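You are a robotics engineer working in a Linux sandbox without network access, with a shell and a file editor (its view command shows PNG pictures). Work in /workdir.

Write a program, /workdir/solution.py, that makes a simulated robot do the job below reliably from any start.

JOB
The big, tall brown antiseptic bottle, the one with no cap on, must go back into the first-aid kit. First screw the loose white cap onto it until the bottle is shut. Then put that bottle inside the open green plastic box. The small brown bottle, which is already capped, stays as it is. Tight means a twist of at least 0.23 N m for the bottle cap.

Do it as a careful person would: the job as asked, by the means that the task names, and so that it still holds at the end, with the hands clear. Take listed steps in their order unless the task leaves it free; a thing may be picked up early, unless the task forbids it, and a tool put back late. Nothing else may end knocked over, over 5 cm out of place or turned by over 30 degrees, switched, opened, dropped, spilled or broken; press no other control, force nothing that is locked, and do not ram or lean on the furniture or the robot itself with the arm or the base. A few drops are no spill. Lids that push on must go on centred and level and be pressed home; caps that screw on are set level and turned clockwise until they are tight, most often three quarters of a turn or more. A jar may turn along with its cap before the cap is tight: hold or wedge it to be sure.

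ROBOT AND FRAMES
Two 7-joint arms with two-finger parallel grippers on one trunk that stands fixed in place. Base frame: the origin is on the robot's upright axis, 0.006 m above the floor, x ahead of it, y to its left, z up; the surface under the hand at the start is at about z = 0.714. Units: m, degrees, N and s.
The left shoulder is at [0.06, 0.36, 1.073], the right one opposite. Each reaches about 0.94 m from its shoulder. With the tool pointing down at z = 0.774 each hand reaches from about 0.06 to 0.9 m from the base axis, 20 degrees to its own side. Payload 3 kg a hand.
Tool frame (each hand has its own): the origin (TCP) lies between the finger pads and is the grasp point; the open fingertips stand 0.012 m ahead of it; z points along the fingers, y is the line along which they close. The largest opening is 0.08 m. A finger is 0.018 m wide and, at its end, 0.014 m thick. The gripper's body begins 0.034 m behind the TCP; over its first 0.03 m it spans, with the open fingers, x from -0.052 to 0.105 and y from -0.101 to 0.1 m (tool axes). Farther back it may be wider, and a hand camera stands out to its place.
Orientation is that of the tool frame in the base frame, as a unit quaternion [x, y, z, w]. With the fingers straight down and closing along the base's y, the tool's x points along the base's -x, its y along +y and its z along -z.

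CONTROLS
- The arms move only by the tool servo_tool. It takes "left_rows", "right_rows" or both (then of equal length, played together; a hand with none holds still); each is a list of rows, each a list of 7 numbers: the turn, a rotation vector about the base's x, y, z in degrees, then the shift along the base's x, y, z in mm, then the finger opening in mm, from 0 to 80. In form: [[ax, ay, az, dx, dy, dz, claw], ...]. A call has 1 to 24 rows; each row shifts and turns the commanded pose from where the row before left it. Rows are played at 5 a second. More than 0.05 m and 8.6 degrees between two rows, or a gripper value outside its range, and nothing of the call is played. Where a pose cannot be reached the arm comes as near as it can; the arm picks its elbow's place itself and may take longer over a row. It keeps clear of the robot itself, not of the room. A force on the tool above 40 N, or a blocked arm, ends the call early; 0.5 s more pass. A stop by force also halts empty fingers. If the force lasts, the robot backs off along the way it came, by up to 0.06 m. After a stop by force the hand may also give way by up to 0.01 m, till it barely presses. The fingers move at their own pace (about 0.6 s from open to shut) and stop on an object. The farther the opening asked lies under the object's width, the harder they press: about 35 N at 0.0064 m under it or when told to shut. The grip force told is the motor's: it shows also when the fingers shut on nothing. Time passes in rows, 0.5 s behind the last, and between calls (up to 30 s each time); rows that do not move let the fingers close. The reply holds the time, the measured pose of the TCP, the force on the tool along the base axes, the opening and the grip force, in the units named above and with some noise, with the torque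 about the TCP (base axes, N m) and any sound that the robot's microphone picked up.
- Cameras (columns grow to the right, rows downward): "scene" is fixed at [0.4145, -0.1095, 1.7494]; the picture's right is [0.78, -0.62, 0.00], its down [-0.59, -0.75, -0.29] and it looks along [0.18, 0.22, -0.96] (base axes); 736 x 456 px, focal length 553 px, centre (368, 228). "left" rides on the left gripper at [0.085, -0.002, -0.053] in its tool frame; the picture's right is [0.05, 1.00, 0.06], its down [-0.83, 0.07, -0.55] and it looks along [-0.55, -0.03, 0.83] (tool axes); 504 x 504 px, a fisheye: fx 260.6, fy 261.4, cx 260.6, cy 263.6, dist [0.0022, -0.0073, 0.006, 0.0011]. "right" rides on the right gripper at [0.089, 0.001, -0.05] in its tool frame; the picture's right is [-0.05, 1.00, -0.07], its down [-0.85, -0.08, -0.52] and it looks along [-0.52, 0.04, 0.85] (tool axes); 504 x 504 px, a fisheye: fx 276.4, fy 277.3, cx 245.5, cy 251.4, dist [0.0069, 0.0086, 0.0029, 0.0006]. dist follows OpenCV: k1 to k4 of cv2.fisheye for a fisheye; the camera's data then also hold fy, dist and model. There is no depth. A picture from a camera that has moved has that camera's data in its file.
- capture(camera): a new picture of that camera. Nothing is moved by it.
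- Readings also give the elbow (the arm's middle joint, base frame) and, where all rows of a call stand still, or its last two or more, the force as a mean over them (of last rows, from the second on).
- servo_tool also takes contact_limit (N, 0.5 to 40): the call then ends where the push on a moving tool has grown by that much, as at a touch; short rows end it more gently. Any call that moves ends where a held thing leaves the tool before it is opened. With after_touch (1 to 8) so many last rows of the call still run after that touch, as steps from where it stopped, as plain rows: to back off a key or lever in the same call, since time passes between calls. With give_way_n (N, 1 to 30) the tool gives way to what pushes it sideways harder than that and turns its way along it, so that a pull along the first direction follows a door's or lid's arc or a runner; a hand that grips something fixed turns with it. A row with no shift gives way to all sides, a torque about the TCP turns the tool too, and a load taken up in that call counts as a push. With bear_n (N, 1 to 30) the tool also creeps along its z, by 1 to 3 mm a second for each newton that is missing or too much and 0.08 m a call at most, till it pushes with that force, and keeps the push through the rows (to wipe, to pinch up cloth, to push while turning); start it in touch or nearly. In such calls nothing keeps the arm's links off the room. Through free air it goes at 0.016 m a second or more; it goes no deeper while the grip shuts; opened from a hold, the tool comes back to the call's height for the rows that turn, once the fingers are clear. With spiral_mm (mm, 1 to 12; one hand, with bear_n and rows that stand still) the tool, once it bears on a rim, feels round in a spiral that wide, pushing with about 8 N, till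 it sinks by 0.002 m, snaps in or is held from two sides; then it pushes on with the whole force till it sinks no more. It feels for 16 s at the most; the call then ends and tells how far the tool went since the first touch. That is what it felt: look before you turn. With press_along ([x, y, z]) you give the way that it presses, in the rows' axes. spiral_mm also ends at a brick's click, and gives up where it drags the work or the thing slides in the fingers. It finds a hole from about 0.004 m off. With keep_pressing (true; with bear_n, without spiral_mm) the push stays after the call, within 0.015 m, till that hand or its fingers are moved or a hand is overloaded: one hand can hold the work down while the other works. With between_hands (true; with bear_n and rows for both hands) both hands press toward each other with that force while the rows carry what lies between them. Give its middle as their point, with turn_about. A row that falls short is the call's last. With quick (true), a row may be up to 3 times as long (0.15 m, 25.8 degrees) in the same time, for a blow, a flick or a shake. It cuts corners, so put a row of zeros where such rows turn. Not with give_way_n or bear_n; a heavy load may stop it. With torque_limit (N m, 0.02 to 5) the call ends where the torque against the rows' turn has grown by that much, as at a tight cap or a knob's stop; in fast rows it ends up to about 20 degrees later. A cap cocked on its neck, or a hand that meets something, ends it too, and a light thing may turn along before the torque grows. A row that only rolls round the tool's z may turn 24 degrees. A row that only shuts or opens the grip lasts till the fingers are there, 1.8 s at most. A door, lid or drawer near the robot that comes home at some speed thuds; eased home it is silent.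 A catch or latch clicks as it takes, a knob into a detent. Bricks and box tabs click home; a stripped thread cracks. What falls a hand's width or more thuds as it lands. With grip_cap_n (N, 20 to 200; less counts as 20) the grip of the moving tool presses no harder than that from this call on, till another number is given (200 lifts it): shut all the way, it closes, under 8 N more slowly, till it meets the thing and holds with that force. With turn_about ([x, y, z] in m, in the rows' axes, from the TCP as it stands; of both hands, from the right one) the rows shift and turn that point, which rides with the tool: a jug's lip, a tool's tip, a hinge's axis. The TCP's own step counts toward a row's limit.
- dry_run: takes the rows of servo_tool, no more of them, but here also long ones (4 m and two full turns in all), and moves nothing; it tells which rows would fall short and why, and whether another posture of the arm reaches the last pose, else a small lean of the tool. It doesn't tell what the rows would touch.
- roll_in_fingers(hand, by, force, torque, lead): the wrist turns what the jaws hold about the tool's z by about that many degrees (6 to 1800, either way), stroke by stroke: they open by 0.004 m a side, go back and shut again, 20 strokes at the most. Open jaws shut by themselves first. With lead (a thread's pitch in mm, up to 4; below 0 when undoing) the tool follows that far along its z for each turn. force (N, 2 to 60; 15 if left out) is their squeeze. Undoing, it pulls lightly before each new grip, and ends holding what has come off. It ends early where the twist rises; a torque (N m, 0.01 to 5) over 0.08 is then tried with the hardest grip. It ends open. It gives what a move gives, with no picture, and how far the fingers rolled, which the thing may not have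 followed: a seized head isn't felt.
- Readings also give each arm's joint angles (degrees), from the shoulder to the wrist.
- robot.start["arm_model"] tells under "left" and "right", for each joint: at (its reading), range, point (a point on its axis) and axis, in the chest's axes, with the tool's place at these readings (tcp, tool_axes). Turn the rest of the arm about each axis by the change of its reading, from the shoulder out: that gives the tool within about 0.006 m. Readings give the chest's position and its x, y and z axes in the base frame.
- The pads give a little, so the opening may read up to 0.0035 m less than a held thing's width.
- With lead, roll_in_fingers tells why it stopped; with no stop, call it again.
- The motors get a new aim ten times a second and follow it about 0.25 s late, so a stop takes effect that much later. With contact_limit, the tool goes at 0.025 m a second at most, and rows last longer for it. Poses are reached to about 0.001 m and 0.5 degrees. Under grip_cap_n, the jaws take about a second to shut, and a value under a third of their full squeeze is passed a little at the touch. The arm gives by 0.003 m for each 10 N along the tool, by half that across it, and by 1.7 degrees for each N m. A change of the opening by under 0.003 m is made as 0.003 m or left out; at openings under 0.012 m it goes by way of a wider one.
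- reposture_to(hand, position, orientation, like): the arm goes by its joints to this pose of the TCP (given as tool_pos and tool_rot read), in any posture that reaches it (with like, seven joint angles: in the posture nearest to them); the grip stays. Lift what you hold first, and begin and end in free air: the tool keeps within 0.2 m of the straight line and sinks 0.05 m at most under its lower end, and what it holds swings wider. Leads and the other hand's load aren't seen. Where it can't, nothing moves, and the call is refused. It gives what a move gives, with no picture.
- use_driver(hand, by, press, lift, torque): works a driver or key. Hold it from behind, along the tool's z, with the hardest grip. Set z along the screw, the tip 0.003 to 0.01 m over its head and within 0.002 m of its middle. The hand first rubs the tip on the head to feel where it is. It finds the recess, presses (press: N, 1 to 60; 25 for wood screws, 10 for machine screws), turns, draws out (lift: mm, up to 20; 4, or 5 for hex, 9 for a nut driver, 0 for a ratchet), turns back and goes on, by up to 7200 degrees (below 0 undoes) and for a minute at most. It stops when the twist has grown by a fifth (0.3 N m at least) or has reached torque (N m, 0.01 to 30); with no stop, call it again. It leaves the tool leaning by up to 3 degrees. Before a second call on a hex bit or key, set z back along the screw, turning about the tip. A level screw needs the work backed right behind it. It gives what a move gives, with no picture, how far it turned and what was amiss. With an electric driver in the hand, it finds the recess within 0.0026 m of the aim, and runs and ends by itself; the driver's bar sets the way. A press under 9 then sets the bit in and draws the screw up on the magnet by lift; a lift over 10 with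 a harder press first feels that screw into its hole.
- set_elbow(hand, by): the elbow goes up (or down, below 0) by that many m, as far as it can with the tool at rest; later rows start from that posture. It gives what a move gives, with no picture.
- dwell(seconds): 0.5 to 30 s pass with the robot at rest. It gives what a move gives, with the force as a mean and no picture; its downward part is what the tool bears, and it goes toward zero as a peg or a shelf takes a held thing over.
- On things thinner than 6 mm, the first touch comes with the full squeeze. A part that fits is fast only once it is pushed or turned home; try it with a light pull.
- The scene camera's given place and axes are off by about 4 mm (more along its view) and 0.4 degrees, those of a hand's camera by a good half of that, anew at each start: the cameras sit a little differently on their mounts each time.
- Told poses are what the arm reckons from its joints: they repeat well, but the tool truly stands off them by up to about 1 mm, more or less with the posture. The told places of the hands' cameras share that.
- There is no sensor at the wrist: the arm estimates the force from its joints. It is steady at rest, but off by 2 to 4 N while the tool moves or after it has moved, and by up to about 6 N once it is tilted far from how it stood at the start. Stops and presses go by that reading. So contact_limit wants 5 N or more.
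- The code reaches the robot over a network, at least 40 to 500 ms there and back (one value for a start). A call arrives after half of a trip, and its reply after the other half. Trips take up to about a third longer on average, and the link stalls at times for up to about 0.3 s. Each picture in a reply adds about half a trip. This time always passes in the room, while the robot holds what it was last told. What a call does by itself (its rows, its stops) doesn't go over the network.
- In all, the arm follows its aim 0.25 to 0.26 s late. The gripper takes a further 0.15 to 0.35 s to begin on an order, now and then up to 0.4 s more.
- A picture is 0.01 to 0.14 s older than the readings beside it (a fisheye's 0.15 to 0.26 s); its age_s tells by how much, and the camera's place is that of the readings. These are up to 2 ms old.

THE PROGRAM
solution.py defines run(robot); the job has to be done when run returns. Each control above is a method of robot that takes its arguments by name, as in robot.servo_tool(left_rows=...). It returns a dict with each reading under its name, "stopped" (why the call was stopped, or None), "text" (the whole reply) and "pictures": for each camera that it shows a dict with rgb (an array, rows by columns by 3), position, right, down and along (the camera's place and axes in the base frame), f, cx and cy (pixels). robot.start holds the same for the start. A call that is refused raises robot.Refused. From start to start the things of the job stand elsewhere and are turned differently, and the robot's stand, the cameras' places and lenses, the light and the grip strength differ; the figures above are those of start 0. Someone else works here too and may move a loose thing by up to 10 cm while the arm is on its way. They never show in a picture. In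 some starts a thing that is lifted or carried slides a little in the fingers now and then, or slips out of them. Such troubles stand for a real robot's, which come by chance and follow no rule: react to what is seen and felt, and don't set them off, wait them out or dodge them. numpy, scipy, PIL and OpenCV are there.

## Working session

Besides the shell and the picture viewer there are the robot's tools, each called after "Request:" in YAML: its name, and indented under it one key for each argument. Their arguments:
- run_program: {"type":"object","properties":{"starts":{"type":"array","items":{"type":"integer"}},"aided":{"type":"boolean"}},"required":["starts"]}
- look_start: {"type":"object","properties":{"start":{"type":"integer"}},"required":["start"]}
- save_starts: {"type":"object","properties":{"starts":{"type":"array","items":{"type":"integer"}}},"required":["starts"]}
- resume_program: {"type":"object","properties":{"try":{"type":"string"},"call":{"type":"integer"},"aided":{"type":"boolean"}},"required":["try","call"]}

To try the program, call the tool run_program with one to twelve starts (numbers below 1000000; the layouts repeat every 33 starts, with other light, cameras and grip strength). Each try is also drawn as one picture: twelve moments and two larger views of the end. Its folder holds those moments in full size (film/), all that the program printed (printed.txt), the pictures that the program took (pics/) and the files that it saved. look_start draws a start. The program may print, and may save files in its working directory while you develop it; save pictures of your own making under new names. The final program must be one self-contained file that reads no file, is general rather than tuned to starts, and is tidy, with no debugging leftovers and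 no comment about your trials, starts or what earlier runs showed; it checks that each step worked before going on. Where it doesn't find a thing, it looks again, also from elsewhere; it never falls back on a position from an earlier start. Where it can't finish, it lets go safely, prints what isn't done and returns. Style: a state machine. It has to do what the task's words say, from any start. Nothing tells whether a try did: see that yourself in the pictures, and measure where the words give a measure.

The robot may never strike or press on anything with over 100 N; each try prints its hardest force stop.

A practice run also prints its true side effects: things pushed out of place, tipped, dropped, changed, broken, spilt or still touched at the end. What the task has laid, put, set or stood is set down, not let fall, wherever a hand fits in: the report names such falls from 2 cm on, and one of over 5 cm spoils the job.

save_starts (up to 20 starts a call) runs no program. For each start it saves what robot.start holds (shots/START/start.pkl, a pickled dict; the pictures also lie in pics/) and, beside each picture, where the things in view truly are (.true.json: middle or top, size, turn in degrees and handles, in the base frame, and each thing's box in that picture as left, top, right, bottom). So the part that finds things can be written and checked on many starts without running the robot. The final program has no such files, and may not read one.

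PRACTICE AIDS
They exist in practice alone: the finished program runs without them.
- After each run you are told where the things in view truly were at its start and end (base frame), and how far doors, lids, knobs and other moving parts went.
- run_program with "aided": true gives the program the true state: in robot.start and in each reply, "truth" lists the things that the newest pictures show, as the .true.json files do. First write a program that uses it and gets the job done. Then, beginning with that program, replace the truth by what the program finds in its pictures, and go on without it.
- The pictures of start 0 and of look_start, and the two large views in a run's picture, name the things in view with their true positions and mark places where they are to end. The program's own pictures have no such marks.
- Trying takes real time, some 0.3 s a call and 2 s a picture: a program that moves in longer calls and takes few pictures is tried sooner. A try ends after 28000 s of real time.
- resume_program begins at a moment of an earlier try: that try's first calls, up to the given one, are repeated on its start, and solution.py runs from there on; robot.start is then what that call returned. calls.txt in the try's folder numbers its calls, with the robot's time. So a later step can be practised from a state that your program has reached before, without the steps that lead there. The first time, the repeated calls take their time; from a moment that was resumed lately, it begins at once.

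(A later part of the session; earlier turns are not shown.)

View /tmp/ends063.png

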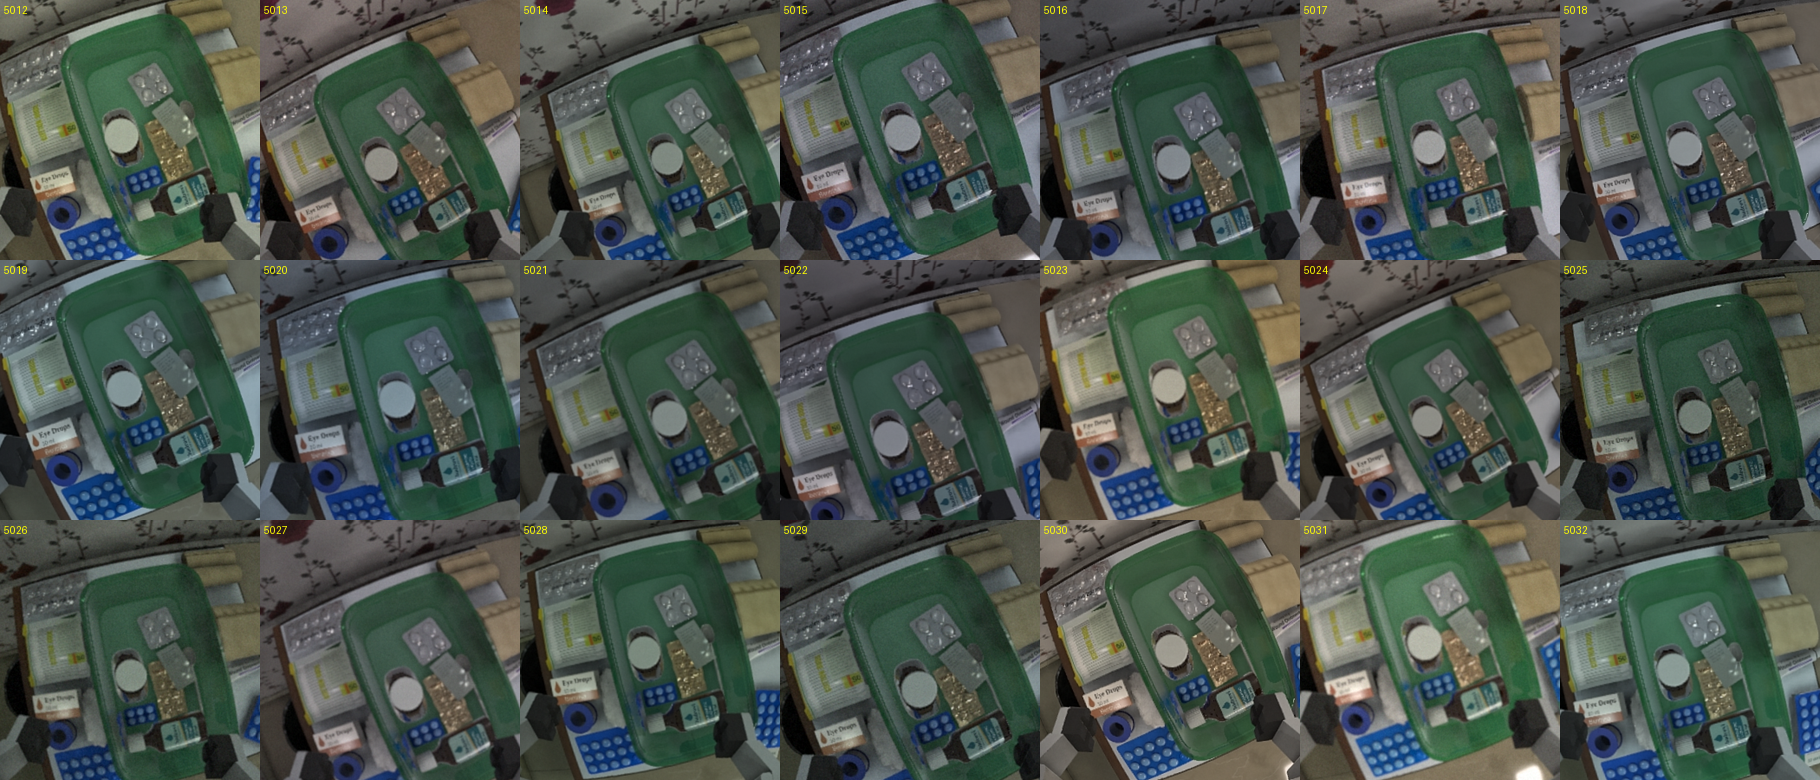

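View /workdir/runs/062_start5017/film.png

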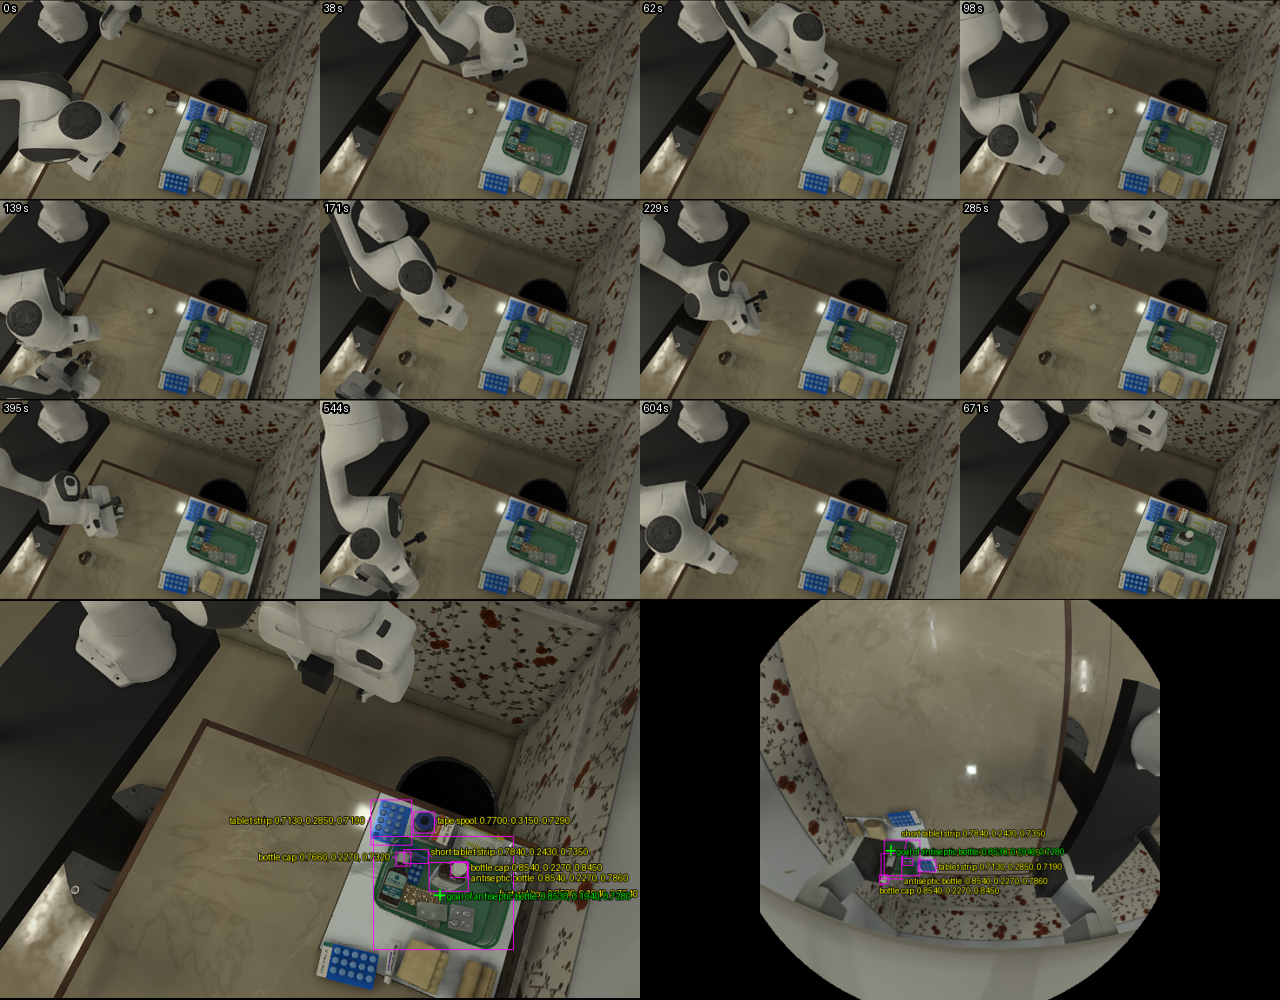

